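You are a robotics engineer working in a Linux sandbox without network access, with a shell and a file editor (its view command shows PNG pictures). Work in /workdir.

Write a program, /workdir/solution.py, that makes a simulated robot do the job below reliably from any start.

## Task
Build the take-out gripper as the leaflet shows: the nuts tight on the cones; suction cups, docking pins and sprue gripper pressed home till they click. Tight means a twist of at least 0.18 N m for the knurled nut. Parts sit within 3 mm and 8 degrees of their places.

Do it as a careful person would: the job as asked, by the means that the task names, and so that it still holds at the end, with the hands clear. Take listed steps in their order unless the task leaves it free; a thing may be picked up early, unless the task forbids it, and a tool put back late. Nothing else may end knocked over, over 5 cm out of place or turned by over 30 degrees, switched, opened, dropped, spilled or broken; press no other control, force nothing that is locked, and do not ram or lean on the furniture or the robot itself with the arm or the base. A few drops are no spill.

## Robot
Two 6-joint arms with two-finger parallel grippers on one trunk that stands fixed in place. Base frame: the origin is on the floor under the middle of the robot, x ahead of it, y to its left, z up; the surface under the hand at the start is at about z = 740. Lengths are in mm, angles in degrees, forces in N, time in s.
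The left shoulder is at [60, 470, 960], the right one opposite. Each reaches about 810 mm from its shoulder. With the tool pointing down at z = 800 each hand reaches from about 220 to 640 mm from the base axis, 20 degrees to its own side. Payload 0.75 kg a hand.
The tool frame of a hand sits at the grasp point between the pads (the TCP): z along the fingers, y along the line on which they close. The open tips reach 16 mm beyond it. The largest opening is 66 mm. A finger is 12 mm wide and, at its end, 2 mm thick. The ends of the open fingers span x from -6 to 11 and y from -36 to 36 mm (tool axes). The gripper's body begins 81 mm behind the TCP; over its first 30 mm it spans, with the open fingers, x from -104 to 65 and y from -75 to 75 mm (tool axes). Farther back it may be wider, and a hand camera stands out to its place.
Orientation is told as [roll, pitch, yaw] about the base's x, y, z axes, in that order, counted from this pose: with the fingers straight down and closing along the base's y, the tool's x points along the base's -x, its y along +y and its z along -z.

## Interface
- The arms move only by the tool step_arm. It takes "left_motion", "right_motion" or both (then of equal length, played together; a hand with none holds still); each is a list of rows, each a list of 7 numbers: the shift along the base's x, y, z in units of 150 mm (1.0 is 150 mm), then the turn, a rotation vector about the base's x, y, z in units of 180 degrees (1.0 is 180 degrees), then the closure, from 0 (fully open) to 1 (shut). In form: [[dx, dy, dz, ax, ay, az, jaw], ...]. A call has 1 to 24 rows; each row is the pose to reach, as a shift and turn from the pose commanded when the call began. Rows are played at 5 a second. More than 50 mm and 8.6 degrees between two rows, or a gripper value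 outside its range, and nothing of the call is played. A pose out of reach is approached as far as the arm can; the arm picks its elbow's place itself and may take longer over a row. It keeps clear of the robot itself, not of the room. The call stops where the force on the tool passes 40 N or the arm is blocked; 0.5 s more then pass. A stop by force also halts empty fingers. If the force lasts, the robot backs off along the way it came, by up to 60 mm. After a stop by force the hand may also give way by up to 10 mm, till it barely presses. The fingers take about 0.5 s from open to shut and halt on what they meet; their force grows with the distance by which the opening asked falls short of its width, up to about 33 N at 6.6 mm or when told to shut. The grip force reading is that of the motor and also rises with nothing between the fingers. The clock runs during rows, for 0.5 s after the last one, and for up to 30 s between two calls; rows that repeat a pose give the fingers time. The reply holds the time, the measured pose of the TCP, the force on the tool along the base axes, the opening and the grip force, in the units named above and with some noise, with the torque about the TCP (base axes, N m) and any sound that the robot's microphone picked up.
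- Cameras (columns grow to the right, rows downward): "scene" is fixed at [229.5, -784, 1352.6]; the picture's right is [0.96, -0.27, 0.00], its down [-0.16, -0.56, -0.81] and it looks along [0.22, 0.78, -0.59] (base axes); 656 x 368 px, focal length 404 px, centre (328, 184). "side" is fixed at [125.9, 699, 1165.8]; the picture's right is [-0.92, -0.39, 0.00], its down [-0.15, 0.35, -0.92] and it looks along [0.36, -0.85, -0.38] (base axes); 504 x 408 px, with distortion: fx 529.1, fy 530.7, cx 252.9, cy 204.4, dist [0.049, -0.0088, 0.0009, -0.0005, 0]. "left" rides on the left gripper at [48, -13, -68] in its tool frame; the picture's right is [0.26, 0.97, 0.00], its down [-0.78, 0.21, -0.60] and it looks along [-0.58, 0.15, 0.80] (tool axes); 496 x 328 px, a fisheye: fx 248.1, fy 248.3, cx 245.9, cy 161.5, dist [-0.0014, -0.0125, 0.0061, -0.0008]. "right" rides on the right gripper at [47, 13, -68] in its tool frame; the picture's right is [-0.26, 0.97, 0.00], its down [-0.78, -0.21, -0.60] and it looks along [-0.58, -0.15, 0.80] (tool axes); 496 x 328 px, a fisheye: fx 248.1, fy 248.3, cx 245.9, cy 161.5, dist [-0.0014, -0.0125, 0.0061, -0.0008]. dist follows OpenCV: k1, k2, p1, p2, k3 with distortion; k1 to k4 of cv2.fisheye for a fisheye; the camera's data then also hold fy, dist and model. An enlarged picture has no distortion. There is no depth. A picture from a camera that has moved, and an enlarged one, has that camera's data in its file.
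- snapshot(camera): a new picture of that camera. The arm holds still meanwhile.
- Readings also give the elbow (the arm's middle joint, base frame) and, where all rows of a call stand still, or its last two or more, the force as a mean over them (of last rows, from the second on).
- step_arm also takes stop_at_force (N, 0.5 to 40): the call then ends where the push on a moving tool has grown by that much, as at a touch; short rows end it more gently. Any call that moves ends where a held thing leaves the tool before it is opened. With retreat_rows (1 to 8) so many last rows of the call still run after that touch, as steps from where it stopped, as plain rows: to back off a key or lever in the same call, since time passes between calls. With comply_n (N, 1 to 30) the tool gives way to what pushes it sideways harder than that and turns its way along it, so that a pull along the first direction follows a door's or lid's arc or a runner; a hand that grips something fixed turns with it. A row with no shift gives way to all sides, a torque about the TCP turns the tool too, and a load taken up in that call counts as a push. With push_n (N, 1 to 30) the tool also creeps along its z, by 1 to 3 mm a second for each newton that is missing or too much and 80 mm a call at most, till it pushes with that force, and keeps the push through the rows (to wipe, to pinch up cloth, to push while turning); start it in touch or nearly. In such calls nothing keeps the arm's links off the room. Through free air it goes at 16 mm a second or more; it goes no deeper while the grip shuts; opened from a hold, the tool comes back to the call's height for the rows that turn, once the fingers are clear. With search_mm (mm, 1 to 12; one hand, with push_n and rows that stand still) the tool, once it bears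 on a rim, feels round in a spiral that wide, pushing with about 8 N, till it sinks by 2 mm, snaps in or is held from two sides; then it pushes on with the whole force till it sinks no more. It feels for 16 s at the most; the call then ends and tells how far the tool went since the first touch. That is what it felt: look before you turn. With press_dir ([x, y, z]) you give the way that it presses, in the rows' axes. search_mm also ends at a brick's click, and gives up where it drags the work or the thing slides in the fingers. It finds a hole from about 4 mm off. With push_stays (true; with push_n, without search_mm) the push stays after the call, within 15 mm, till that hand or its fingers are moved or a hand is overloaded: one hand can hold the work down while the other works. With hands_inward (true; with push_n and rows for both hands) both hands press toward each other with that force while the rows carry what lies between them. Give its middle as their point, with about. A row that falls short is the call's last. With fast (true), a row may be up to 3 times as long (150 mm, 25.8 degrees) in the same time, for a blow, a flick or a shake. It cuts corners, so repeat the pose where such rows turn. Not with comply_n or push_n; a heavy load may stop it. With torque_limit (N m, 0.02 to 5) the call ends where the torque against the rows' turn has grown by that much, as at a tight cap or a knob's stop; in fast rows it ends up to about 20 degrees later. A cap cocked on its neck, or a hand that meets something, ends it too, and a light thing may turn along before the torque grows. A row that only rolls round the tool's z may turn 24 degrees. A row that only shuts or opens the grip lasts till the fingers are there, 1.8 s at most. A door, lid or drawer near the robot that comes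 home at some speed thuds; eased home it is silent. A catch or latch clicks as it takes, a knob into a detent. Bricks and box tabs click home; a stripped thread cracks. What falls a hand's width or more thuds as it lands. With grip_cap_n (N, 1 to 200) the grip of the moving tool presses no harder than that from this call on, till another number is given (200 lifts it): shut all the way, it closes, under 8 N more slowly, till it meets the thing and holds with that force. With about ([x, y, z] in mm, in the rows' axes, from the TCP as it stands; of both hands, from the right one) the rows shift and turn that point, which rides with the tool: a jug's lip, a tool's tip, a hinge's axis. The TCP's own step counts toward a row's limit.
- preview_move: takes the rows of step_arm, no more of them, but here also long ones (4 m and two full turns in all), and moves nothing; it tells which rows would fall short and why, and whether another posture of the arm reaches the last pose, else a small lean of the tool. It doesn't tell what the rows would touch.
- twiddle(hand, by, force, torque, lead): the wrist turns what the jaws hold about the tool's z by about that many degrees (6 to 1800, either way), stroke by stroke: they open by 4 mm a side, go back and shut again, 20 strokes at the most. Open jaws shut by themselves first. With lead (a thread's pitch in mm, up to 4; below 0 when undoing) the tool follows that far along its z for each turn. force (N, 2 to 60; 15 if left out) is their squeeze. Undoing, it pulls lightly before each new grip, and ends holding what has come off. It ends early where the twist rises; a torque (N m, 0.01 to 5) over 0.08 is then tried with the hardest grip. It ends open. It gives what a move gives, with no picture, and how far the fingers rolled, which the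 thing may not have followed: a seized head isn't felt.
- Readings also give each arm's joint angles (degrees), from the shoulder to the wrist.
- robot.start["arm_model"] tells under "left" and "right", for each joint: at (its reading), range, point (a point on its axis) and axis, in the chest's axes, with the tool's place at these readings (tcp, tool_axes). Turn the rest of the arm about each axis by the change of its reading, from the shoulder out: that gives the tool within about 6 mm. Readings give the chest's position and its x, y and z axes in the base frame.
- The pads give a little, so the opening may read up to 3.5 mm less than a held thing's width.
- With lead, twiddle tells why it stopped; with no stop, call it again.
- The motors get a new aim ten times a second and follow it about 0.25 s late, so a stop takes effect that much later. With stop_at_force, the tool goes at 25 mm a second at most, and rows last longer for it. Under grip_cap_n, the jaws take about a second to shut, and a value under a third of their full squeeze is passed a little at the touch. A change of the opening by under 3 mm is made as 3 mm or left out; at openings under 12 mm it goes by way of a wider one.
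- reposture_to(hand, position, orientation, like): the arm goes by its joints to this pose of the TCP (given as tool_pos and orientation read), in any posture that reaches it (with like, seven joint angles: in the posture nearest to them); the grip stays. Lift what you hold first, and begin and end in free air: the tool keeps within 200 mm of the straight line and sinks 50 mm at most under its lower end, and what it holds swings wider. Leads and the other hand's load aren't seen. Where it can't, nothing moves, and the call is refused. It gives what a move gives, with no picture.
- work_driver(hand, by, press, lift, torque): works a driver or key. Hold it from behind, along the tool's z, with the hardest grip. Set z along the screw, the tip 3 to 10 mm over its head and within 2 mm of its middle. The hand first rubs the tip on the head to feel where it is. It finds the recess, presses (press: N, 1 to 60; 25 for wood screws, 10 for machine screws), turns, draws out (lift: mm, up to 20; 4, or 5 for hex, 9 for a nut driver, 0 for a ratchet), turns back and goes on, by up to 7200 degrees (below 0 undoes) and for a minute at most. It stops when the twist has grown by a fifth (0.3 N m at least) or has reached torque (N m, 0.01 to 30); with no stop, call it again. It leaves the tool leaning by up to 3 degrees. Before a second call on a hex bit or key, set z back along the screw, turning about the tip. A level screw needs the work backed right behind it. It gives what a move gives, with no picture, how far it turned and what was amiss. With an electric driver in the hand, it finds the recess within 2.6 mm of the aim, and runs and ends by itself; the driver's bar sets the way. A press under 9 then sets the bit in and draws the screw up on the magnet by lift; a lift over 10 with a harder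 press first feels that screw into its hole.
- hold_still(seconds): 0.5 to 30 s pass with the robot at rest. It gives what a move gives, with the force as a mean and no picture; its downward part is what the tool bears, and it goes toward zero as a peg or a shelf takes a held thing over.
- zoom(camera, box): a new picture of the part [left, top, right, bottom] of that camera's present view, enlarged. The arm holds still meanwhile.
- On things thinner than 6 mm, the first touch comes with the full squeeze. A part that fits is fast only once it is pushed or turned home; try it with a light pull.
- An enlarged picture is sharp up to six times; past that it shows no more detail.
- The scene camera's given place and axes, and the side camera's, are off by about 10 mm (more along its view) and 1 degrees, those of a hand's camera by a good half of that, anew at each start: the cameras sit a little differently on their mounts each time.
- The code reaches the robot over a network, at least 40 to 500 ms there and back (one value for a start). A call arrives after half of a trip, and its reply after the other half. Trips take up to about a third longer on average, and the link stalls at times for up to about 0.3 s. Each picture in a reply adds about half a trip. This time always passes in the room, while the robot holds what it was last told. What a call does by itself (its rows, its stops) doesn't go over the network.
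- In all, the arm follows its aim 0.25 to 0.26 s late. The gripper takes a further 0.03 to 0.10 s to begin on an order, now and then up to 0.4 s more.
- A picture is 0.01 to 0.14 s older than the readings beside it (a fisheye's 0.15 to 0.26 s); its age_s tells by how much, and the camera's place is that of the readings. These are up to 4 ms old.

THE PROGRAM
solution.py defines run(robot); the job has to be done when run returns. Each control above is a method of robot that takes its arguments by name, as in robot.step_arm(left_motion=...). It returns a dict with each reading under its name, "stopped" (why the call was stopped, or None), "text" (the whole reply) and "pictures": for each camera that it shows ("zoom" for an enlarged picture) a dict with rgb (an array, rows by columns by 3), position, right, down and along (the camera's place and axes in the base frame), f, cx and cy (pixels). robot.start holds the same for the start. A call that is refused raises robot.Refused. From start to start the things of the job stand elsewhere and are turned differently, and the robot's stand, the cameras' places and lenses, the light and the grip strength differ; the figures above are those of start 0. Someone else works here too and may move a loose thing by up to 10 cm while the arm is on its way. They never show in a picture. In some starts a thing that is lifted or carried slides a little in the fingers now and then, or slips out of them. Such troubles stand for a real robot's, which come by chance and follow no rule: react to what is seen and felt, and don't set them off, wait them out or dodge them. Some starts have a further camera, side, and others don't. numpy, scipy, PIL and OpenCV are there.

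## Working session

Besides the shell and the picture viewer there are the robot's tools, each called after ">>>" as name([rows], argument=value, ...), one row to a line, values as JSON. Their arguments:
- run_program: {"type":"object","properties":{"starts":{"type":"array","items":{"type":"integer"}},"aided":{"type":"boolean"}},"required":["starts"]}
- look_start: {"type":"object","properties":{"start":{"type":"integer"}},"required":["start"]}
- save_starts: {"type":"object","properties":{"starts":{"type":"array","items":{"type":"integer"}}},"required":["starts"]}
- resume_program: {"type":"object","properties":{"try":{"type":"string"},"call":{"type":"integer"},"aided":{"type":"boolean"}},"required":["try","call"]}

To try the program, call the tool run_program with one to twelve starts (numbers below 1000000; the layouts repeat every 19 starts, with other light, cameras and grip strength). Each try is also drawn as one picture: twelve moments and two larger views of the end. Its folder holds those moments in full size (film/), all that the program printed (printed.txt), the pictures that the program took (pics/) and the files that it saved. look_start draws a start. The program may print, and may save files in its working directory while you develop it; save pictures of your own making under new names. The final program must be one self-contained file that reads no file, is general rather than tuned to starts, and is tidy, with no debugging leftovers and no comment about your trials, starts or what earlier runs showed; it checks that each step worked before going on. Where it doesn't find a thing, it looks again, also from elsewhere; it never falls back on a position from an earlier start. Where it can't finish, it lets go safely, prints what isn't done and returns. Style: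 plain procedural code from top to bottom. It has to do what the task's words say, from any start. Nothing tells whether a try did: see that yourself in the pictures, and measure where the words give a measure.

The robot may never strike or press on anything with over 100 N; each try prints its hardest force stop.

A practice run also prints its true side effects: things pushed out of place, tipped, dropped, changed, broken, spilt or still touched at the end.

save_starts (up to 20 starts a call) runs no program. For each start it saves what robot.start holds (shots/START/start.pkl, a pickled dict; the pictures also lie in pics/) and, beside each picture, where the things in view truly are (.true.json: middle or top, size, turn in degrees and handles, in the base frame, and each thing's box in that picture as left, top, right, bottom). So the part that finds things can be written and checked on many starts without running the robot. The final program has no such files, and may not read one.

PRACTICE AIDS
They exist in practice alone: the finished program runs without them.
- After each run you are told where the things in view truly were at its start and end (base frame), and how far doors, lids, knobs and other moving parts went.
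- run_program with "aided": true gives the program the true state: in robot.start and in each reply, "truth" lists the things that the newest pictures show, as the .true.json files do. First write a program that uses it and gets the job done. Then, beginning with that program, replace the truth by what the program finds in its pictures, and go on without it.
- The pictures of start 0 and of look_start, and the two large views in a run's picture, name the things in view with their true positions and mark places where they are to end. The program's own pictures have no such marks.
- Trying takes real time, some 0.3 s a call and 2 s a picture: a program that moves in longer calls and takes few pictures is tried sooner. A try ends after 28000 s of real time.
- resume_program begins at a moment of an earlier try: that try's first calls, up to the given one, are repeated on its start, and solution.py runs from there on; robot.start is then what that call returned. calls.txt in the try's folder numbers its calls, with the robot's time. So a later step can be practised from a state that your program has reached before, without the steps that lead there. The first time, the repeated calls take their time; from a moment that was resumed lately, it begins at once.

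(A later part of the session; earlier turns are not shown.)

```bash
cd /workdir; cat src/c.py; cat src/dev.py; cat src/xlib.py; cat build.py lib.py lay.py mont.py
```

```text
# ---------------------------------------------------------------- room for the hand

# Radius and height of the cylinder that encloses each kind of part.
BULK = {"cone": (17.0, 22.0), "nut": (13.3, 14.0), "cup": (14.0, 26.0), "sprue": (11.0, 81.0), "pin": (8.0, 83.0)}
RACK_OFFSET, RACK_HALF = np.array([-135.0, -140.0, -40.0]), np.array([22.0, 82.0, 10.0])
LEAFLET_HALF_WIDTH, LEAFLET_LENGTH, LEAFLET_LEAN = 215.0, 290.0, rad(27)
FINGERTIP = 16.0


def box_points(low, high, pitch):
    axes = [np.linspace(a, b, int((b - a) / pitch) + 2) for a, b in zip(low, high)]
    points = np.stack(np.meshgrid(*axes), -1).reshape(-1, 3)
    return points[((points == low) | (points == high)).any(1)]


def finger_points():
    """Points on one finger, with y counted outward from its pad."""
    points = []
    for s in (0, 3, 7, 12, 17, 23, 30, 37, 45, 53, 61, 69, 78, 88):
        half = 5.5 + 0.326 * min(s, 69)
        for y in (0.08 * s, min(2 + 0.44 * s, 27)):
            points += [(x, y, FINGERTIP - s) for x in np.linspace(-half, half, int(half / 4.5) + 2)]
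    return np.array(points)


FINGER = finger_points()
HAND_BODY = np.vstack([box_points((-20, -77, -112), (20, 77, -81), 16),
                       box_points((-40, -35, -200), (40, 35, -112), 25),
                       [(x, y, z) for y in (-22, -11, 0, 11, 22) for x, z in
                        ((61, -71), (71, -81), (49, -78), (35, -83), (65, -110), (-102, -94), (-83, -104),
                         (-64, -112), (-111, -117), (-45, -112), (-100, -140))]])


def hand_points(opening):
    finger = FINGER + [0, opening / 2, 0]
    return np.vstack([finger, finger * [1, -1, 1], HAND_BODY])


def part_points(kind, foot, R):
    radius, height = BULK[kind]
    return np.vstack([circle(foot + z * R[:, 2], radius, 10, R)[0] for z in (0, height / 2, height)])


def box_distance(points, centre, R, half):
    d = np.abs((points - centre) @ R) - half
    return np.linalg.norm(np.maximum(d, 0), axis=-1) + np.minimum(d.max(-1), 0)


def posts(skip=()):
    """Upright cylinders on the table and the plate: x, y, radius, top."""
    found = [(*on_plate(stud)[:2], 5.0, W.plate[2] + STUD_HEIGHT) for stud in STUDS]
    for part in W.parts:
        if not any(part is other for other in skip):
            radius, height = BULK[part.kind]
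            if part.kind == "cone":
                found += [(*part.foot[:2], 17.0, part.foot[2] + 13), (*part.foot[:2], 14.0, part.foot[2] + height)]
            else:
                found.append((*part.foot[:2], radius, part.foot[2] + height))
    return np.array(found)


def clearance(points, skip=(), table=0.0):
    """The least distance from each set of points to anything on the table; table is added to the table's own."""
    level = about_z(W.plate[3])
    d = points[..., 2] - TABLE_Z + table
    d = np.minimum(d, box_distance(points, on_plate(np.array([0, 0, -25.0])), level, np.r_[PLATE_HALF, 25.0]))
    d = np.minimum(d, box_distance(points, on_plate(RACK_OFFSET), level, RACK_HALF))
    lean = about_z(W.leaflet[2]) @ about_y(LEAFLET_LEAN)
    half = np.array([40.0, LEAFLET_HALF_WIDTH, LEAFLET_LENGTH / 2])
    d = np.minimum(d, box_distance(points, np.r_[W.leaflet[:2], TABLE_Z] + lean @ (half * [1, 0, 1]), lean, half))
    d = d.min(-1)
    low, high = points.reshape(-1, 3).min(0), points.reshape(-1, 3).max(0)
    for x, y, radius, top in posts(skip):
        if low[0] - 50 < x < high[0] + 50 and low[1] - 50 < y < high[1] + 50 and low[2] - 30 < top:
            side, above = np.hypot(points[..., 0] - x, points[..., 1] - y) - radius, points[..., 2] - top
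            gap = np.hypot(np.maximum(side, 0), np.maximum(above, 0)) + np.minimum(np.maximum(side, above), 0)
            d = np.minimum(d, gap.min(-1))
    return d


def placed(points, poses):
    return np.array([p + points @ R.T for p, R in poses])


def moving_points(hand):
    """The hand as it is now, with what it holds."""
    arm = W.arm[hand]
    points = hand_points(arm.gap)
    if arm.held:
        points = np.vstack([points, part_points(arm.held.kind, arm.held_foot, arm.held_R)])
    return points


def within_reach(hand, p, R, margin=6.0):
    """The position drawn toward the shoulder as far as the arm needs."""
    w = p - HAND_LENGTH * R[:, 2] - SHOULDER[hand]
    room = np.sqrt(max((REACH - margin) ** 2 - w[2] ** 2, 1.0))
    return p - np.r_[unit(w[:2]), 0] * max(0.0, np.hypot(w[0], w[1]) - room)


def travel(hand, p, R, rest=1):
    """Go from one free pose to another, over whatever stands between."""
    arm = W.arm[hand]
    points, skip, (p0, R0) = moving_points(hand), [arm.held], true_pose(hand)
    goal = joints_for(hand, p, R)
    ends = clearance(placed(points, [(p0, R0), (p, R)]), skip)
    best = None
    for height in (0, 860, 900, 940, 990, 1050):
        stops = [joints_for(hand, within_reach(hand, np.r_[a[:2], height], axes), axes)
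                 for a, axes in ((p0, R0), (p, R)) if a[2] < height - 5]
        path = stops + [goal]
        poses = [true_pose(hand, a + (b - a) * t) for a, b in zip([arm.q] + stops, path)
                 for t in np.linspace(0, 1, int(np.abs(b - a).max() / rad(3)) + 2)]
        away = np.array([[norm(x - p0), norm(x - p)] for x, _ in poses])
        wanted = np.minimum((ends - 2 + 0.15 * away).min(1), 22.0)
        spare = (clearance(placed(points, poses), skip) - wanted).min()
        if best is None or spare > best[0]:
            best = spare, path
        if spare >= 0:
            break
    if drive(hand, best[1], rest=rest)["stopped"]:
        raise Trouble(f"the {hand} hand was stopped on its way: {W.reply['stopped']}")


def park(hand):
    p = np.array([300.0, np.sign(SHOULDER[hand][1]) * 500, 960.0])
    if norm(true_pose(hand)[0] - p) > 40:
        travel(hand, p, attitude(bearing(hand, p), rad(10)), rest=0)


def use(hand):
    """Get the other arm out of the way."""
    park(HANDS[1 - HANDS.index(hand)])


def viewpoint(hand, target, swing, tilt, flip, distance):
    """A tool pose whose camera has the target a little above its fingers."""
    R = attitude(bearing(hand, target) + swing, tilt, flip)
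    arm = W.arm[hand]
    sight = R @ arm.mount_R @ unit(np.array([0.0, -0.25, 1.0]))
    return within_reach(hand, target - distance * sight - R @ arm.mount_p, R), R


# ---- development only
import pickle, time, sys
np.set_printoptions(precision=2, suppress=True, linewidth=200)
LOG = []
class Spy:
    def __init__(s, robot):
        s.robot, s.start, s.Refused, s.n, s.truth = robot, robot.start, robot.Refused, 0, robot.start.get('truth')
        s.txt = open('texts.txt', 'w')
    def __getattr__(s, name):
        def call(**kw):
            r = getattr(s.robot, name)(**kw); s.n += 1
            if r.get('truth') is not None: s.truth = r['truth']
            LOG.append(dict(n=s.n, name=name, kw=kw, r={k: v for k, v in r.items()}, tag=getattr(W, 'tag', ''), cmd={h: W.arm[h].command.copy() for h in HANDS}))
            short = {k: (v if 'motion' not in k else (len(v), np.round(v[-1], 4).tolist())) for k, v in kw.items()}
            lines = [l for l in r['text'].split('\n') if not l.startswith(('left_', 'right_', 'chest', 'time_s', 'left joints', 'right joints'))]
            s.txt.write(f"{s.n} {getattr(W, 'tag', '')} t={r.get('time_s')} {name} {short} stopped={r.get('stopped')} | {' / '.join(lines)[:700]}\n"); s.txt.flush()
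            return r
        return call
def state(): return {k: v for k, v in vars(W).items() if k not in ('robot', 'reply')}
def checkpoint(name):
    pickle.dump((W.robot.n, state()), open(f'cp_{name}.pkl', 'wb')); print('checkpoint', name, 'after call', W.robot.n)
def restore(robot, blob):
    import base64, zlib
    n, st = pickle.loads(zlib.decompress(base64.b64decode(blob))); vars(W).update(st); W.robot = robot; robot.n = n
def dump(): pickle.dump((LOG, state()), open('log.pkl', 'wb'))
def say(tag, hand, goal=None):
    W.tag = tag; p, R = true_pose(hand); a = W.arm[hand]
    print(f'{W.robot.n:4d} {tag:14s}', p, 'err', None if goal is None else p - goal, 'F', a.force, 'T', W.reply[hand + '_ft_torque'], 'gap', a.gap, W.reply[hand + '_grip_force'], W.reply['stopped'] or '')
def outside(cam, X, half):
    p = W.robot.start['pictures'].get(cam) if 'pictures' in W.robot.start else None
    p = p or W.cams.get(cam)
    if p is None: return
    d = np.array(X) - p['position']; z = d @ p['along']
    u, v = p['cx'] + p['f'] * d @ p['right'] / z, p['cy'] + p['f'] * d @ p['down'] / z; w = half * p['f'] / z
    H, Wd = p['shape'] if 'shape' in p else p['rgb'].shape[:2]
    W.robot.zoom(camera=cam, box=[float(x) for x in (max(0, u - w), max(0, v - w), min(Wd, u + w), min(H, v + w))])
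def keep_cams(robot):
    W.cams = {k: dict({a: b for a, b in p.items() if a != 'rgb'}, shape=p['rgb'].shape[:2]) for k, p in robot.start['pictures'].items()}
def drawfit(view, edges, k=1, im=None):
    if im is None: im = cv2.resize(view.rgb[..., ::-1].astype(np.uint8), None, fx=k, fy=k, interpolation=cv2.INTER_CUBIC)
    for uv, i in zip(edges.uv, edges.good): cv2.circle(im, tuple(((uv + .5) * k - .5).round().astype(int)), 1, (0, 255, 0) if i else (255, 0, 255), -1)
    return im
from traceback import print_exc
GRIP = {'cone': None, 'nut': None, 'cup': 15., 'sprue': 33., 'pin': 48.}
def x_setup(robot, pl, P):
    begin(robot); keep_cams(robot); W.plate = np.array([pl[0], pl[1], 790, 0.]); W.leaflet = np.array([pl[0] + 160, pl[1], 0.])
    P = P + [('pin', np.array(pl) + [-135, -80.]), ('pin', np.array(pl) + [-135, -140.])]
    W.parts = [SimpleNamespace(kind=k, foot=np.r_[xy, 747. if k == 'pin' else 740.]) for k, xy in P]
def x_calibrate(h):
    use(h); sg = 1 if h == 'right' else -1
    for i, (sw, tilt, flip, d) in enumerate([(0, 5, 0, 230), (50, 15, 0, 190), (-50, 25, 0, 190), (0, 35, 0, 170), (45, 30, 1, 200)]):
        p, R = viewpoint(h, W.plate[:3], rad(sg * sw), rad(tilt), flip, d)
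        while clearance(placed(hand_points(66), [(p, R)]))[0] < 25: p = within_reach(h, p + [0, 0, 10], R)
        if not reachable(h, p, R): print('unreachable view', h, i); continue
        W.tag = 'cal'; travel(h, p, R, rest=2); v = look(h); ok = sight_plate(v, 70 if i < 3 else 0)
        print(h, i, ok, ok and (int(v.fitted.edges.good.sum()), len(v.fitted.edges.good)), W.plate, np.degrees(W.arm[h].model[:6]), W.arm[h].model[8:11], W.arm[h].model[14:], W.sightings[-1].miss[:3])
def near(kind, xy): return min((p for p in W.parts if p.kind == kind), key=lambda p: norm(p.foot[:2] - xy))
def grip_pose(part, heading, tilt, flip):
    R = attitude(heading, tilt, flip); hc = GRIP[part.kind] or 2.5 + 5.5 * np.sin(tilt) + 5 * np.cos(tilt)
    return part.foot + hc * UP - (11 if part.kind in ('cone', 'nut', 'cup') else 6) * R[:, 2], R
def x_pick(h, part, swing=0, tilt=0, flip=0, cap=None):
    arm = W.arm[h]; heading = bearing(h, part.foot) + rad(swing); r, H = BULK[part.kind]
    p, R = grip_pose(part, heading, rad(tilt), flip); up = max(part.foot[2] + H + 12 + 16 - p[2], 25)
    arm.jaw = 1 - (2 * r + 14) / 66
    W.tag = 'hover'; travel(h, p + up * UP, R, rest=2); say('hover', h, p + up * UP)
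    v = look_at(h, part.foot + H / 2 * UP, 50); f = fit_part(v, part.kind, part.foot, np.eye(3), np.eye(3), [10, 10, .3, 1e-4, 1e-4, 1e-4], 9)
    print('   fit', f and (f.foot - part.foot, round(f.share, 2))); part.foot = f.foot
    p, R = grip_pose(part, heading, rad(tilt), flip)
    print('   clear', clearance(placed(hand_points(arm.gap), [(p, R)]), [part], 10))
    glide(h, p + (up - 8) * UP, R); say('over', h, p + (up - 8) * UP)
    glide(h, p + 4 * UP, R, step=8); say('down', h, p + 4 * UP); settle(h, p, R, 1.3, 3); say('settled', h, p)
    set_opening(h, 0, 3, **({'grip_cap_n': cap} if cap else {})); say('shut', h, p)
    p1, R1 = true_pose(h); arm.held = part; arm.held_R = R1.T; arm.held_foot = R1.T @ (part.foot - p1); arm.held_foot[1] = 0; arm.tilt, arm.flip = rad(tilt), flip
    glide(h, within_reach(h, p1 + 45 * UP, R), R, step=10, rest=2); say('lifted', h); x_inhand(h)
def x_inhand(h, update=True):
    arm = W.arm[h]; p, R = true_pose(h); H = BULK[arm.held.kind][1]
    v = look_at(h, p + R @ (arm.held_foot + arm.held_R[:, 2] * H / 2), H / 2 + 18); p, R = true_pose(h, v.q)
    f = fit_part(v, arm.held.kind, p + R @ arm.held_foot, R @ arm.held_R, R, [2, 1, 2, rad(1), rad(3), rad(1)], 3)
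    if f:
        print('   inhand', arm.held_foot, '->', R.T @ (f.foot - p), 'axis', np.degrees(arm.held_R[:2, 2]), '->', np.degrees((R.T @ f.R)[:2, 2]), 'share', round(f.share, 2), f.spread[:3], np.degrees(f.spread[3:]))
        cv2.imwrite(f'fit_{W.robot.n:04d}.png', drawfit(v, f.edges))
        if update: arm.held_foot, arm.held_R = R.T @ (f.foot - p), R.T @ f.R
def put_pose(h, foot, heading):
    arm = W.arm[h]; R = attitude(heading, arm.tilt, arm.flip); R = turn(np.cross(R @ arm.held_R[:, 2], UP)) @ R
    return foot - R @ arm.held_foot, R
def x_over(h, point, height, swing=0):
    heading = bearing(h, on_plate(point)) + rad(swing)
    p, R = put_pose(h, on_plate(point + (height + 22) * UP), heading); W.tag = 'to plate'; travel(h, p, R, rest=2)
    v = look(h); ok = sight_plate(v); print('   plate', ok, ok and int(v.fitted.edges.good.sum()), W.sightings[-1].miss[:3])
    p, R = put_pose(h, on_plate(point + (height + 4) * UP), heading); glide(h, p, R, step=6); say('above', h, p)
    p, R = put_pose(h, on_plate(point + height * UP), heading); glide(h, p, R, step=2); say('close', h, p); aim(h, p, R, W.arm[h].held_foot); say('aimed', h, p); print('       ', foot_now(h) - point, np.degrees(W.arm[h].friction.T.ravel()))
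    return heading
def x_down(h, point, height, heading, **kw):
    p, R = put_pose(h, on_plate(point + height * UP), heading); glide(h, p, R, step=4, free=False, **kw); say(f'down {height}', h, p)
def foot_now(h):
    p, R = true_pose(h); return about_z(-W.plate[3]) @ (p + R @ W.arm[h].held_foot - W.plate[:3])
def x_release(h, lift=50):
    arm = W.arm[h]; p, R = true_pose(h); arm.held.foot = p + R @ arm.held_foot
    set_opening(h, 2 * BULK[arm.held.kind][0] + 12); say('open', h, p); arm.held = None
    p, R = true_pose(h); glide(h, within_reach(h, p + lift * UP, R), R, step=10, rest=2); say('up', h)
def raw(h, rows, **kw):
    r = W.robot.step_arm(**{h + '_motion': [[float(x) for x in row] + [W.arm[h].jaw] for row in rows]}, **kw); note_reply(r); W.arm[h].command = W.arm[h].q.copy(); return r
def shot(point, half=45):
    outside('side' if 'side' in W.cams else 'scene', on_plate(point), half)
def truth_near(kind, point):
    T = [t for t in (W.robot.truth or []) if kind in t['name']]
    if not T: return None
    t = min(T, key=lambda t: norm(np.array(t['centre'][:2]) - point[:2])); return t['centre'], t['yaw'], t['tilt']
def x_spin(h, centre, angle, dz=0, step=8, **kw):
    p, R = true_pose(h); n = int(abs(angle) / step) + 1; path = []
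    for k in range(1, n + 1):
        T = about_z(rad(angle) * k / n); path.append(joints_for(h, centre + T @ (p - centre) + dz * k / n * UP, T @ R))
    return drive(h, path, free=False, **kw)
def heard(): return [l for l in W.reply['text'].split('\n') if not l.startswith(('left', 'right', 'chest', 'time'))]
def x_push(h, p, R, forces):
    for F in forces:
        here = true_pose(h)[0]; goal = np.r_[p[:2], here[2] - 1.5]
        drive(h, [joints_for(h, goal, R)] * 2, rest=2, free=False, push=F); say(f'push {F}', h, p)
        if heard(): print(heard()); return True
def x_top(h, top, heading, tilt, forces, opening=0):
    R = attitude(heading, rad(tilt)); tip = np.array([5.0 if tilt > 8 else 0, 0, 16.]); p = top - R @ tip
    W.arm[h].jaw = 1 - opening / 66
    glide(h, p + 14 * UP, R, step=15); glide(h, p + 6 * UP, R, step=4); glide(h, p + 3 * UP, R, step=2); aim(h, p + 3 * UP, R, tip, .8); say('top', h, p); look_at(h, top, 30)
    glide(h, p, R, step=2, free=False); say('touch', h, p)
    x_push(h, p, R, forces); here = true_pose(h)[0]
    drive(h, [joints_for(h, here + UP, R)] * 2, free=False); say('unload', h, p); glide(h, p + 25 * UP, R, step=10, rest=1)
import sys,zlib,base64
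parts=[a for a in sys.argv[1:] if not a.endswith('.pkl')]
s=''.join(open(f'/workdir/src/{p}.py').read() for p in parts)
for a in sys.argv[1:]:
    if a.endswith('.pkl'): s+='\nBLOB=%r\n'%base64.b64encode(zlib.compress(open(a,'rb').read()))
open('/workdir/solution.py','w').write(s)
import sys,os;sys.path.insert(0,'/workdir')
for _p in ('a','b','c','d','e','dev'):
    _f=f'/workdir/src/{_p}.py'
    if os.path.exists(_f): exec(compile(open(_f).read(),_f,'exec'))
from lay import layout
from mont import mont
import json,glob,numpy as np
def layout(s):
    T={}
    for f in glob.glob(f'/workdir/shots/{s%19}/pics/*.true.json'):
        for t in json.load(open(f))['things']:
            T[(t['name'],tuple(t['centre']))]=t
    pin=max([k[1] for k in T if k[0]=='docking pin'],key=lambda c:c[1])
    pl=np.array(pin[:2])+[135,80]
    N={'docking pin':'pin','knurled nut':'nut','sprue gripper':'sprue','stand-off cone':'cone','suction cup':'cup'}
    return pl,[(N[k[0]],np.array(k[1][:2])) for k in sorted(T) if k[0] in N]
import sys,cv2,numpy as np
def mont(fs,out,cols=3,size=None,label=True):
    ims=[cv2.imread(f) if isinstance(f,str) else f for f in fs]
    if size: ims=[cv2.resize(i,(size,int(size*i.shape[0]/i.shape[1])),interpolation=cv2.INTER_AREA) for i in ims]
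    H=max(i.shape[0] for i in ims);W=max(i.shape[1] for i in ims)
    o=[]
    for f,i in zip(fs,ims):
        i=cv2.copyMakeBorder(i,0,H-i.shape[0]+2,0,W-i.shape[1]+2,0)
        if label and isinstance(f,str): cv2.putText(i,f.split('/')[-1][:-4],(3,14),0,0.45,(0,255,255),1)
        o.append(i)
    while len(o)%cols:o.append(o[0]*0)
    cv2.imwrite(out,np.vstack([np.hstack(o[k:k+cols]) for k in range(0,len(o),cols)]))
if __name__=='__main__':
    mont(sys.argv[3:],'v/a.png',int(sys.argv[1]),int(sys.argv[2]) or None)
```

```bash
cd /workdir; cat src/x1.py src/x2.py; ls runs; ls shots/0 shots/0/pics; cat shots/0/pics/*scene*.true.json | head -c 3000; echo; ls old; cat runs/009_start10/printed.txt | head -120
```

```text
def run(robot):
    robot = Spy(robot)
    P = [('nut', (204, -36)), ('nut', (430, 172)), ('nut', (458, 42)), ('nut', (470, -8)), ('sprue', (207, 20)), ('cone', (263, 133)), ('cone', (277, 316)), ('cone', (283, 205)), ('cone', (375, 267)), ('cup', (236, -360)), ('cup', (352, -261)), ('cup', (397, -183)), ('cup', (473, -114))]
    try:
        x_setup(robot, (355, -10), P)
        x_calibrate('right'); x_calibrate('left'); checkpoint('cal')
        h = 'left'; S = STUDS[2]
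        x_pick(h, near('cone', (283, 205)))
        hd = x_over(h, S, 60); x_inhand(h, False); shot(S + 50 * UP)
        for z in (50, 36, 15, 0): x_down(h, S, z, hd)
        x_release(h); shot(S + 30 * UP); checkpoint('cone')
        x_pick(h, near('nut', (430, 172)))
        hd = x_over(h, S, 60); x_inhand(h, False); checkpoint('nutover')
        for z in (50, 42, 38, 34): x_down(h, S, z, hd); print(foot_now(h))
        shot(S + 40 * UP); x_inhand(h, False); checkpoint('nuton')
        for k in range(3):
            W.tag = 'twiddle'; note_reply(robot.twiddle(hand=h, by=720, force=15, torque=0.25, lead=1.5)); say('twiddled', h); print(foot_now(h), W.reply['text'][-400:].split('chest axes')[-1])
            shot(S + 40 * UP)
    except Exception: print_exc(file=sys.stdout)
    finally: dump()
def run(robot):
    robot = Spy(robot)
    try:
        restore(robot, BLOB); h = 'right'; T = HOLES[0]; C = on_plate(T); arm = W.arm[h]; hd = bearing(h, C)
        for a in W.arm.values(): a.push = 0.
        for dz in (-2, -7): x_down(h, T, dz, hd)
        p, R = put_pose(h, C - 13 * UP, hd)
        ok = x_push(h, p, R, (3, 6, 9, 12, 15))
        x_inhand(h, False); print(truth_near('pin', C))
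        drive(h, [joints_for(h, true_pose(h)[0], R)] * 2, free=False)
        x_release(h, 60); look(h); print(truth_near('pin', C))
        x_top(h, C + 75 * UP, hd, 0, (6, 10, 14, 18, 22, 26, 30)); look(h); print(truth_near('pin', C)); checkpoint('pin')
        travel(h, np.array([330., -100, 960]), attitude(rad(60), 0))
        o = forward(h, arm.command); W.tag = 'probe'
        for hdg, tilt in ((0, 0), (90, 0), (90, 30), (150, 35)):
            for y in (-450, -250, 0):
                out = []
                for z in (760, 800, 850, 900, 950):
                    R = attitude(rad(hdg), rad(tilt)); rv = turn_vector(R @ o[1].T) / np.pi
                    rows = [[*((np.array([x, y, z]) - o[0]) / 150), *rv, 0.] for x in (300, 80)]
                    r = robot.preview_move(right_motion=[[float(x) for x in row] for row in rows])
                    if z == 760 and y == 0 and hdg == 0: print(r['text'])
    finally: print_exc(file=sys.stdout); checkpoint('probed')
    try:
        h = 'left'; use(h); T = HOLES[1]; C = on_plate(T); arm = W.arm[h]
        x_pick(h, near('sprue', (207, 20)), swing=45, tilt=0)
        hd = x_over(h, T, 3); x_inhand(h, False); checkpoint('sprue_over')
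        for dz in (-2, -7): x_down(h, T, dz, hd)
        p, R = put_pose(h, C - 12 * UP, hd)
        ok = x_push(h, p, R, (3, 6, 9, 12, 15, 18))
        x_inhand(h, False); print(truth_near('sprue', C))
        drive(h, [joints_for(h, true_pose(h)[0], R)] * 2, free=False)
        x_release(h, 60); look_at(h, C + 50 * UP, 40); print(truth_near('sprue', C))
    except Exception: print_exc(file=sys.stdout)
    finally: dump()
002_start0
003_start0
004_start0
004_start19
004_start38
005_start0
005_start19
006_start10
007_start10
008_start10
009_start10
shots/0:
pics
start.pkl

shots/0/pics:
000_left.json
000_left.png
000_left.true.json
000_right.json
000_right.png
000_right.true.json
000_scene.json
000_scene.png
000_scene.true.json
000_side.json
000_side.png
000_side.true.json
{"time_s": 0.0, "things": [{"name": "stand-off cone", "centre": [544.0, -21.0, 751.0], "size": [36.0, 34.0, 22.0], "yaw": 9.0, "tilt": 0, "foot_top_z": [740.0, 762.0], "box": [356, 178, 366, 191]}, {"name": "stand-off cone", "centre": [269.0, -59.0, 751.0], "size": [36.0, 34.0, 22.0], "yaw": -110.0, "tilt": 0, "foot_top_z": [740.0, 762.0], "box": [244, 207, 260, 223]}, {"name": "stand-off cone", "centre": [339.0, -5.0, 751.0], "size": [36.0, 34.0, 22.0], "yaw": 125.0, "tilt": 0, "foot_top_z": [740.0, 762.0], "box": [270, 188, 285, 203]}, {"name": "stand-off cone", "centre": [447.0, 83.0, 751.0], "size": [36.0, 34.0, 22.0], "yaw": 43.0, "tilt": 0, "foot_top_z": [740.0, 762.0]}, {"name": "knurled nut", "centre": [338.0, 92.0, 747.0], "size": [27.0, 26.0, 14.0], "yaw": 1.0, "tilt": 0, "foot_top_z": [740.0, 754.0], "box": [265, 170, 275, 179]}, {"name": "suction cup", "centre": [284.0, -378.0, 753.0], "size": [29.0, 28.0, 26.0], "yaw": 76.0, "tilt": 0, "foot_top_z": [740.0, 766.0], "box": [279, 317, 297, 338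]}, {"name": "knurled nut", "centre": [489.0, 278.0, 747.0], "size": [27.0, 26.0, 14.0], "yaw": -138.0, "tilt": 0, "foot_top_z": [740.0, 754.0]}, {"name": "suction cup", "centre": [441.0, -408.0, 753.0], "size": [29.0, 28.0, 26.0], "yaw": -148.0, "tilt": 0, "foot_top_z": [740.0, 766.0], "box": [374, 308, 391, 329]}, {"name": "knurled nut", "centre": [394.0, 240.0, 747.0], "size": [27.0, 26.0, 14.0], "yaw": -170.0, "tilt": 0, "foot_top_z": [740.0, 754.0], "box": [275, 140, 285, 148]}, {"name": "suction cup", "centre": [474.0, -216.0, 753.0], "size": [29.0, 28.0, 26.0], "yaw": 97.0, "tilt": 0, "foot_top_z": [740.0, 766.0], "box": [354, 232, 368, 249]}, {"name": "knurled nut", "centre": [377.0, -307.0, 747.0], "size": [27.0, 26.0, 14.0], "yaw": -78.0, "tilt": 0, "foot_top_z": [740.0, 754.0], "box": [322, 279, 336, 295]}, {"name": "suction cup", "centre": [547.0, -176.0, 753.0], "size": [29.0, 28.0, 26.0], "yaw": 80.0, "tilt": 0, "foot_top_z": [740.0, 766.0], "box": [379, 214, 392, 230]}, {"name": "docking pin", "centre": [320.0, -140.0, 786.0], "size": [16.0, 16.0, 83.0], "yaw": -90.0, "tilt": 0, "foot_top_z": [745.0, 828.0], "box": [275, 204, 284, 233]}, {"name": "docking pin", "centre": [320.0, -200.0, 786.0], "size": [16.0, 16.0, 83.0], "yaw": -90.0, "tilt": 0, "foot_top_z": [745.0, 828.0], "box": [281, 222, 291, 252]}, {"name": "sprue gripper", "centre": [388.0, -202.0, 780.0], "size": [22.0, 22.0, 81.0], "yaw": -132.0, "tilt": 0, "foot_top_z": [740.0, 821.0], "box": [314, 218, 325, 251]}, {"name": "leaflet", "centre": [738.0, -60.0, 873.0], "size": [420.0, 193.0, 265.0], "yaw": -91.0, "tilt": 0, "foot_top_z": [740.0, 1005.0], "box": [371, 54, 541, 246]}]}
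dev0.py
exp.py
kin.py
 205 down -2        [ 361.31 -115.57  843.53] err [-0.33 -0.03  0.09] F [ 1.3 -1.6  1.9] T [-0.09, 0.05, 0.05] gap 15.0 33.0 
 206 down -7        [ 361.77 -114.8   841.77] err [0.12 0.73 3.33] F [-0.2 -0.6  3.9] T [-0.09, 0.15, 0.04] gap 15.0 32.6 
 207 push 3         [ 361.77 -114.68  841.39] err [0.12 0.86 8.95] F [-1.79 -2.32  3.91] T [0.01, -0.05, -0.01] gap 15.0 33.0 
 208 push 6         [ 361.68 -115.09  838.96] err [0.03 0.44 6.52] F [-1.42 -0.71  4.86] T [0.0, -0.03, 0.02] gap 15.0 33.1 
 209 push 9         [ 361.79 -115.33  835.69] err [0.15 0.2  3.25] F [ 1.1   2.86 10.58] T [0.0, -0.01, 0.01] gap 15.0 33.4 
 210 push 12        [ 361.48 -115.32  832.87] err [-0.17  0.21  0.43] F [-1.37  0.56 10.5 ] T [0.02, 0.0, 0.02] gap 15.0 32.7 
['heard: snap']
   inhand [ 0.8   1.16 55.51] -> [ 1.6   1.05 55.83] axis [-0.01 -0.18] -> [-1.33 -0.2 ] share 0.7 [0.17 0.04 0.22] [0.07 0.19 1.  ]
([355.0, -110.0, 819.0], -102.0, 1)
 213 open           [ 361.43 -116.52  832.78] err [ 0.06 -1.3  -0.19] F [-3.44 -3.25  0.36] T [0.07, -0.03, 0.04] gap 28.0 0.2 
 214 up             [ 361.   -117.8   891.19] err None F [-0.3   0.04 -2.36] T [0.05, -0.01, -0.03] gap 28.0 0.1 
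([355.0, -110.0, 819.0], -102.0, 1)
 218 top            [ 360.73 -116.11  883.5 ] err [ 0.35 -0.63  2.58] F [-0.7 -0.8  0.9] T [0.04, -0.05, -0.07] gap 0.0 25.7 
 220 touch          [ 360.11 -115.54  881.34] err [-0.27 -0.05  0.41] F [-2.7 -3.2  0.7] T [-0.1, 0.01, -0.07] gap 0.0 25.9 
 221 push 6         [ 359.45 -118.1   876.17] err [-0.92 -2.61 -4.75] F [-1.14 -1.36  4.62] T [0.05, -0.04, 0.02] gap 0.0 25.9 
 222 push 10        [ 360.6  -117.06  876.01] err [ 0.23 -1.57 -4.91] F [-2.89 -3.91 16.29] T [-0.16, 0.07, 0.02] gap 0.0 26.1 
 223 push 14        [ 361.17 -116.52  876.06] err [ 0.8  -1.03 -4.86] F [-1.62 -2.22 19.27] T [-0.12, 0.05, 0.07] gap 0.0 26.1 
 224 push 18        [ 361.17 -116.52  876.06] err [ 0.8  -1.03 -4.86] F [-2.81 -3.47 20.52] T [-0.1, -0.04, 0.04] gap 0.0 25.7 
 225 push 22        [ 361.17 -116.52  876.06] err [ 0.8  -1.03 -4.86] F [-2.07 -3.03 24.22] T [-0.13, 0.03, 0.03] gap 0.0 26.0 
 226 push 26        [ 361.19 -116.71  875.98] err [ 0.82 -1.22 -4.95] F [-3.91 -4.94 26.68] T [-0.05, -0.09, 0.06] gap 0.0 25.3 
 227 push 30        [ 361.6  -116.99  875.9 ] err [ 1.22 -1.5  -5.03] F [-3.25 -2.49 31.48] T [-0.06, -0.04, 0.08] gap 0.0 25.8 
 228 unload         [ 361.61 -118.24  876.66] err [ 1.23 -2.75 -4.27] F [-0.2 -0.3 -3.5] T [0.0, -0.04, 0.05] gap 0.0 25.8 
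([356.0, -110.0, 819.0], -102.0, 1)
checkpoint pin after call 230
right hand would fall short: row 2 (row 2: the arm would meet the robot's body; short by 158.0 mm and 0.0 degrees; no clear posture reaches the last pose from here)
NoneType: None
checkpoint probed after call 291
 293 hover          [202.64  21.63 835.79] err [ -4.36   1.63 -13.21] F [-1.49  4.33  0.79] T [0.07, 0.04, 0.0] gap 35.7 0.0 
   fit (array([ 6.57, -4.88, -0.12]), np.float64(0.28))
   clear [20.18]
 295 over           [218.32  16.59 840.63] err [ 4.75  1.46 -0.25] F [-1.3  4.8  1. ] T [-0.05, 0.04, 0.12] gap 35.7 0.0 
 296 down           [216.64  17.63 809.56] err [ 3.07  2.51 26.68] F [ 0.5 -0.2  1.7] T [0.05, 0.03, -0.05] gap 35.7 0.2 
 299 settled        [216.11  18.02 808.84] err [ 2.54  2.9  29.96] F [-0.5  1.2  1.4] T [0.06, 0.03, -0.04] gap 35.7 0.0 
 300 shut           [215.71  17.17 808.65] err [ 2.14  2.05 29.77] F [ 0.46 -0.97  2.78] T [0.08, 0.01, 0.03] gap 20.6 32.6 
 301 lifted         [218.77  14.5  845.64] err None F [ 0.07 -0.38 -3.26] T [-0.06, -0.06, -0.09] gap 20.6 32.9 
   inhand [ 1.21  0.   68.76] -> [ 0.86 -1.92 69.3 ] axis [-0.2  -0.01] -> [1.03 1.61] share 0.64 [0.1  0.05 0.24] [0.14 0.28 1.  ]
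   plate True 184 [-0.2   0.57  0.14]
 305 above          [358.43 -17.69 860.96] err [-3.9   0.48 -5.05] F [ 5.5 -9.6 -1.7] T [-0.01, 0.03, 0.05] gap 20.6 32.9 
 306 close          [359.77 -18.53 861.84] err [-2.56 -0.36 -0.17] F [-4.4  6.8  0.6] T [0.02, 0.07, -0.02] gap 20.6 33.1 
 310 aimed          [361.6  -18.27 860.89] err [-0.73 -0.11 -1.12] F [ 1.5 -3.5 -0.4] T [-0.01, 0.05, -0.01] gap 20.6 32.8 
        [-0.27 -0.21  1.88] [ 0.06 -2.09  1.55  0.89 -0.61  0.06  0.22  0.83  0.46  0.14  0.3   0.27]
   inhand [ 0.86 -1.92 69.3 ] -> [ 0.28 -1.16 69.36] axis [1.03 1.61] -> [1.42 1.14] share 0.63 [0.1  0.05 0.26] [0.16 0.28 1.  ]
checkpoint sprue_over after call 311
 312 down -2        [361.41 -16.96 859.2 ] err [-0.93  1.2   2.19] F [-3.7  5.9 -0.4] T [-0.04, -0.06, -0.07] gap 20.6 33.3 
 313 down -7        [361.94 -18.38 858.66] err [-0.4  -0.22  6.65] F [ 0.4 -0.9  8.9] T [0.03, 0.21, -0.03] gap 20.6 33.0 
 314 push 3         [361.76 -17.66 858.6 ] err [ 0.3  -0.35 11.37] F [ 0.46 -0.85  4.3 ] T [-0.12, -0.06, -0.03] gap 20.6 32.5 
 315 push 6         [361.12 -16.88 858.66] err [-0.34  0.43 11.43] F [ 2.67 -4.    8.77] T [-0.02, 0.15, 0.05] gap 20.6 33.3 
 316 push 9         [361.55 -17.66 858.49] err [ 0.09 -0.36 11.26] F [-1.15  2.94 10.11] T [0.06, 0.19, 0.05] gap 20.6 32.8 
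 317 push 12        [361.16 -17.68 858.45] err [-0.3  -0.37 11.22] F [ 3.48 -4.96 16.64] T [0.02, 0.14, 0.06] gap 20.6 32.6 
 318 push 15        [360.66 -17.42 858.52] err [-0.8  -0.11 11.29] F [ 1.28 -0.44 15.33] T [-0.07, 0.0, 0.05] gap 20.6 33.5 
 319 push 18        [359.71 -16.66 858.09] err [-1.75  0.65 10.86] F [-1.5   4.28 18.03] T [-0.13, 0.01, 0.07] gap 20.6 32.7 
   inhand [ 0.86 -1.92 69.3 ] -> [-1.39  1.01 68.55] axis [1.03 1.61] -> [ 3.16 -1.11] share 0.64 [0.1  0.05 0.27] [0.18 0.33 1.  ]
([352.0, -8.0, 831.0], 169.0, 1)
 322 open           [359.22 -15.48 857.95] err [-0.19 -0.02  0.25] F [ 3.64 -6.58 -1.06] T [-0.01, -0.08, -0.02] gap 33.6 0.0 
 323 up             [353.83  -6.99 919.63] err None F [ 0.58 -0.88 -2.2 ] T [-0.09, -0.01, 0.05] gap 33.6 0.0 
([372.0, -53.0, 801.0], -156.0, 90)
```

View /workdir/start0/pics/000_scene.png

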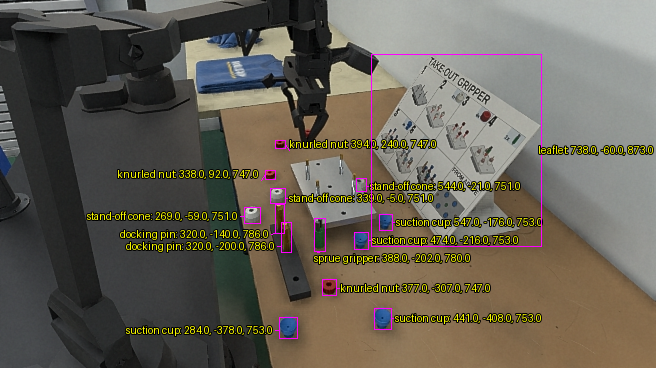

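```bash
cd /workdir; for r in 006 007 008 009; do echo $r; ls runs/${r}_start10/pics/*.png | tr '\n' ' ' | sed 's#runs/[0-9a-z_]*/pics/##g'; echo; ls runs/${r}_start10/fit_* 2>/dev/null| tr '\n' ' '; echo; done; python3 -c "
import cv2,glob
print({cv2.imread(f).shape for f in glob.glob('/workdir/runs/00[6-9]_start10/pics/*zoom*.png')})"; python3 mont.py 3 500 runs/00[689]_start10/fit_*.png
```

```text
006
000_left.png 000_right.png 000_scene.png 000_side.png 004_zoom.png 006_zoom.png 009_zoom.png 011_zoom.png 015_zoom.png 019_zoom.png 021_zoom.png 024_zoom.png 026_zoom.png 030_zoom.png 033_zoom.png 043_zoom.png 045_zoom.png 049_zoom.png 050_zoom.png 059_zoom.png 062_zoom.png 071_zoom.png 074_zoom.png 081_zoom.png 087_zoom.png 088_zoom.png 091_zoom.png 094_zoom.png 097_zoom.png 
runs/006_start10/fit_0032.png runs/006_start10/fit_0037.png runs/006_start10/fit_0055.png runs/006_start10/fit_0063.png runs/006_start10/fit_0069.png 
007
089_zoom.png 094_zoom.png 097_zoom.png 099_zoom.png 108_zoom.png 117_zoom.png 126_zoom.png 135_zoom.png 143_zoom.png 152_zoom.png 160_zoom.png 168_zoom.png 
runs/007_start10/fit_0073.png runs/007_start10/fit_0075.png 
008
192_zoom.png 199_zoom.png 206_zoom.png 208_zoom.png 215_zoom.png 225_zoom.png 230_zoom.png 232_zoom.png 239_zoom.png 241_zoom.png 247_zoom.png 257_zoom.png 262_zoom.png 264_zoom.png 272_zoom.png 274_zoom.png 286_zoom.png 297_zoom.png 301_zoom.png 
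runs/008_start10/fit_0153.png runs/008_start10/fit_0166.png runs/008_start10/fit_0174.png runs/008_start10/fit_0184.png runs/008_start10/fit_0197.png runs/008_start10/fit_0204.png runs/008_start10/fit_0214.png runs/008_start10/fit_0228.png runs/008_start10/fit_0241.png runs/008_start10/fit_0251.png 
009
248_zoom.png 256_zoom.png 260_zoom.png 264_zoom.png 276_zoom.png 341_zoom.png 350_zoom.png 352_zoom.png 359_zoom.png 369_zoom.png 373_zoom.png 
runs/009_start10/fit_0211.png runs/009_start10/fit_0302.png runs/009_start10/fit_0311.png runs/009_start10/fit_0320.png 
{(496, 496, 3), (408, 504, 3)}
```

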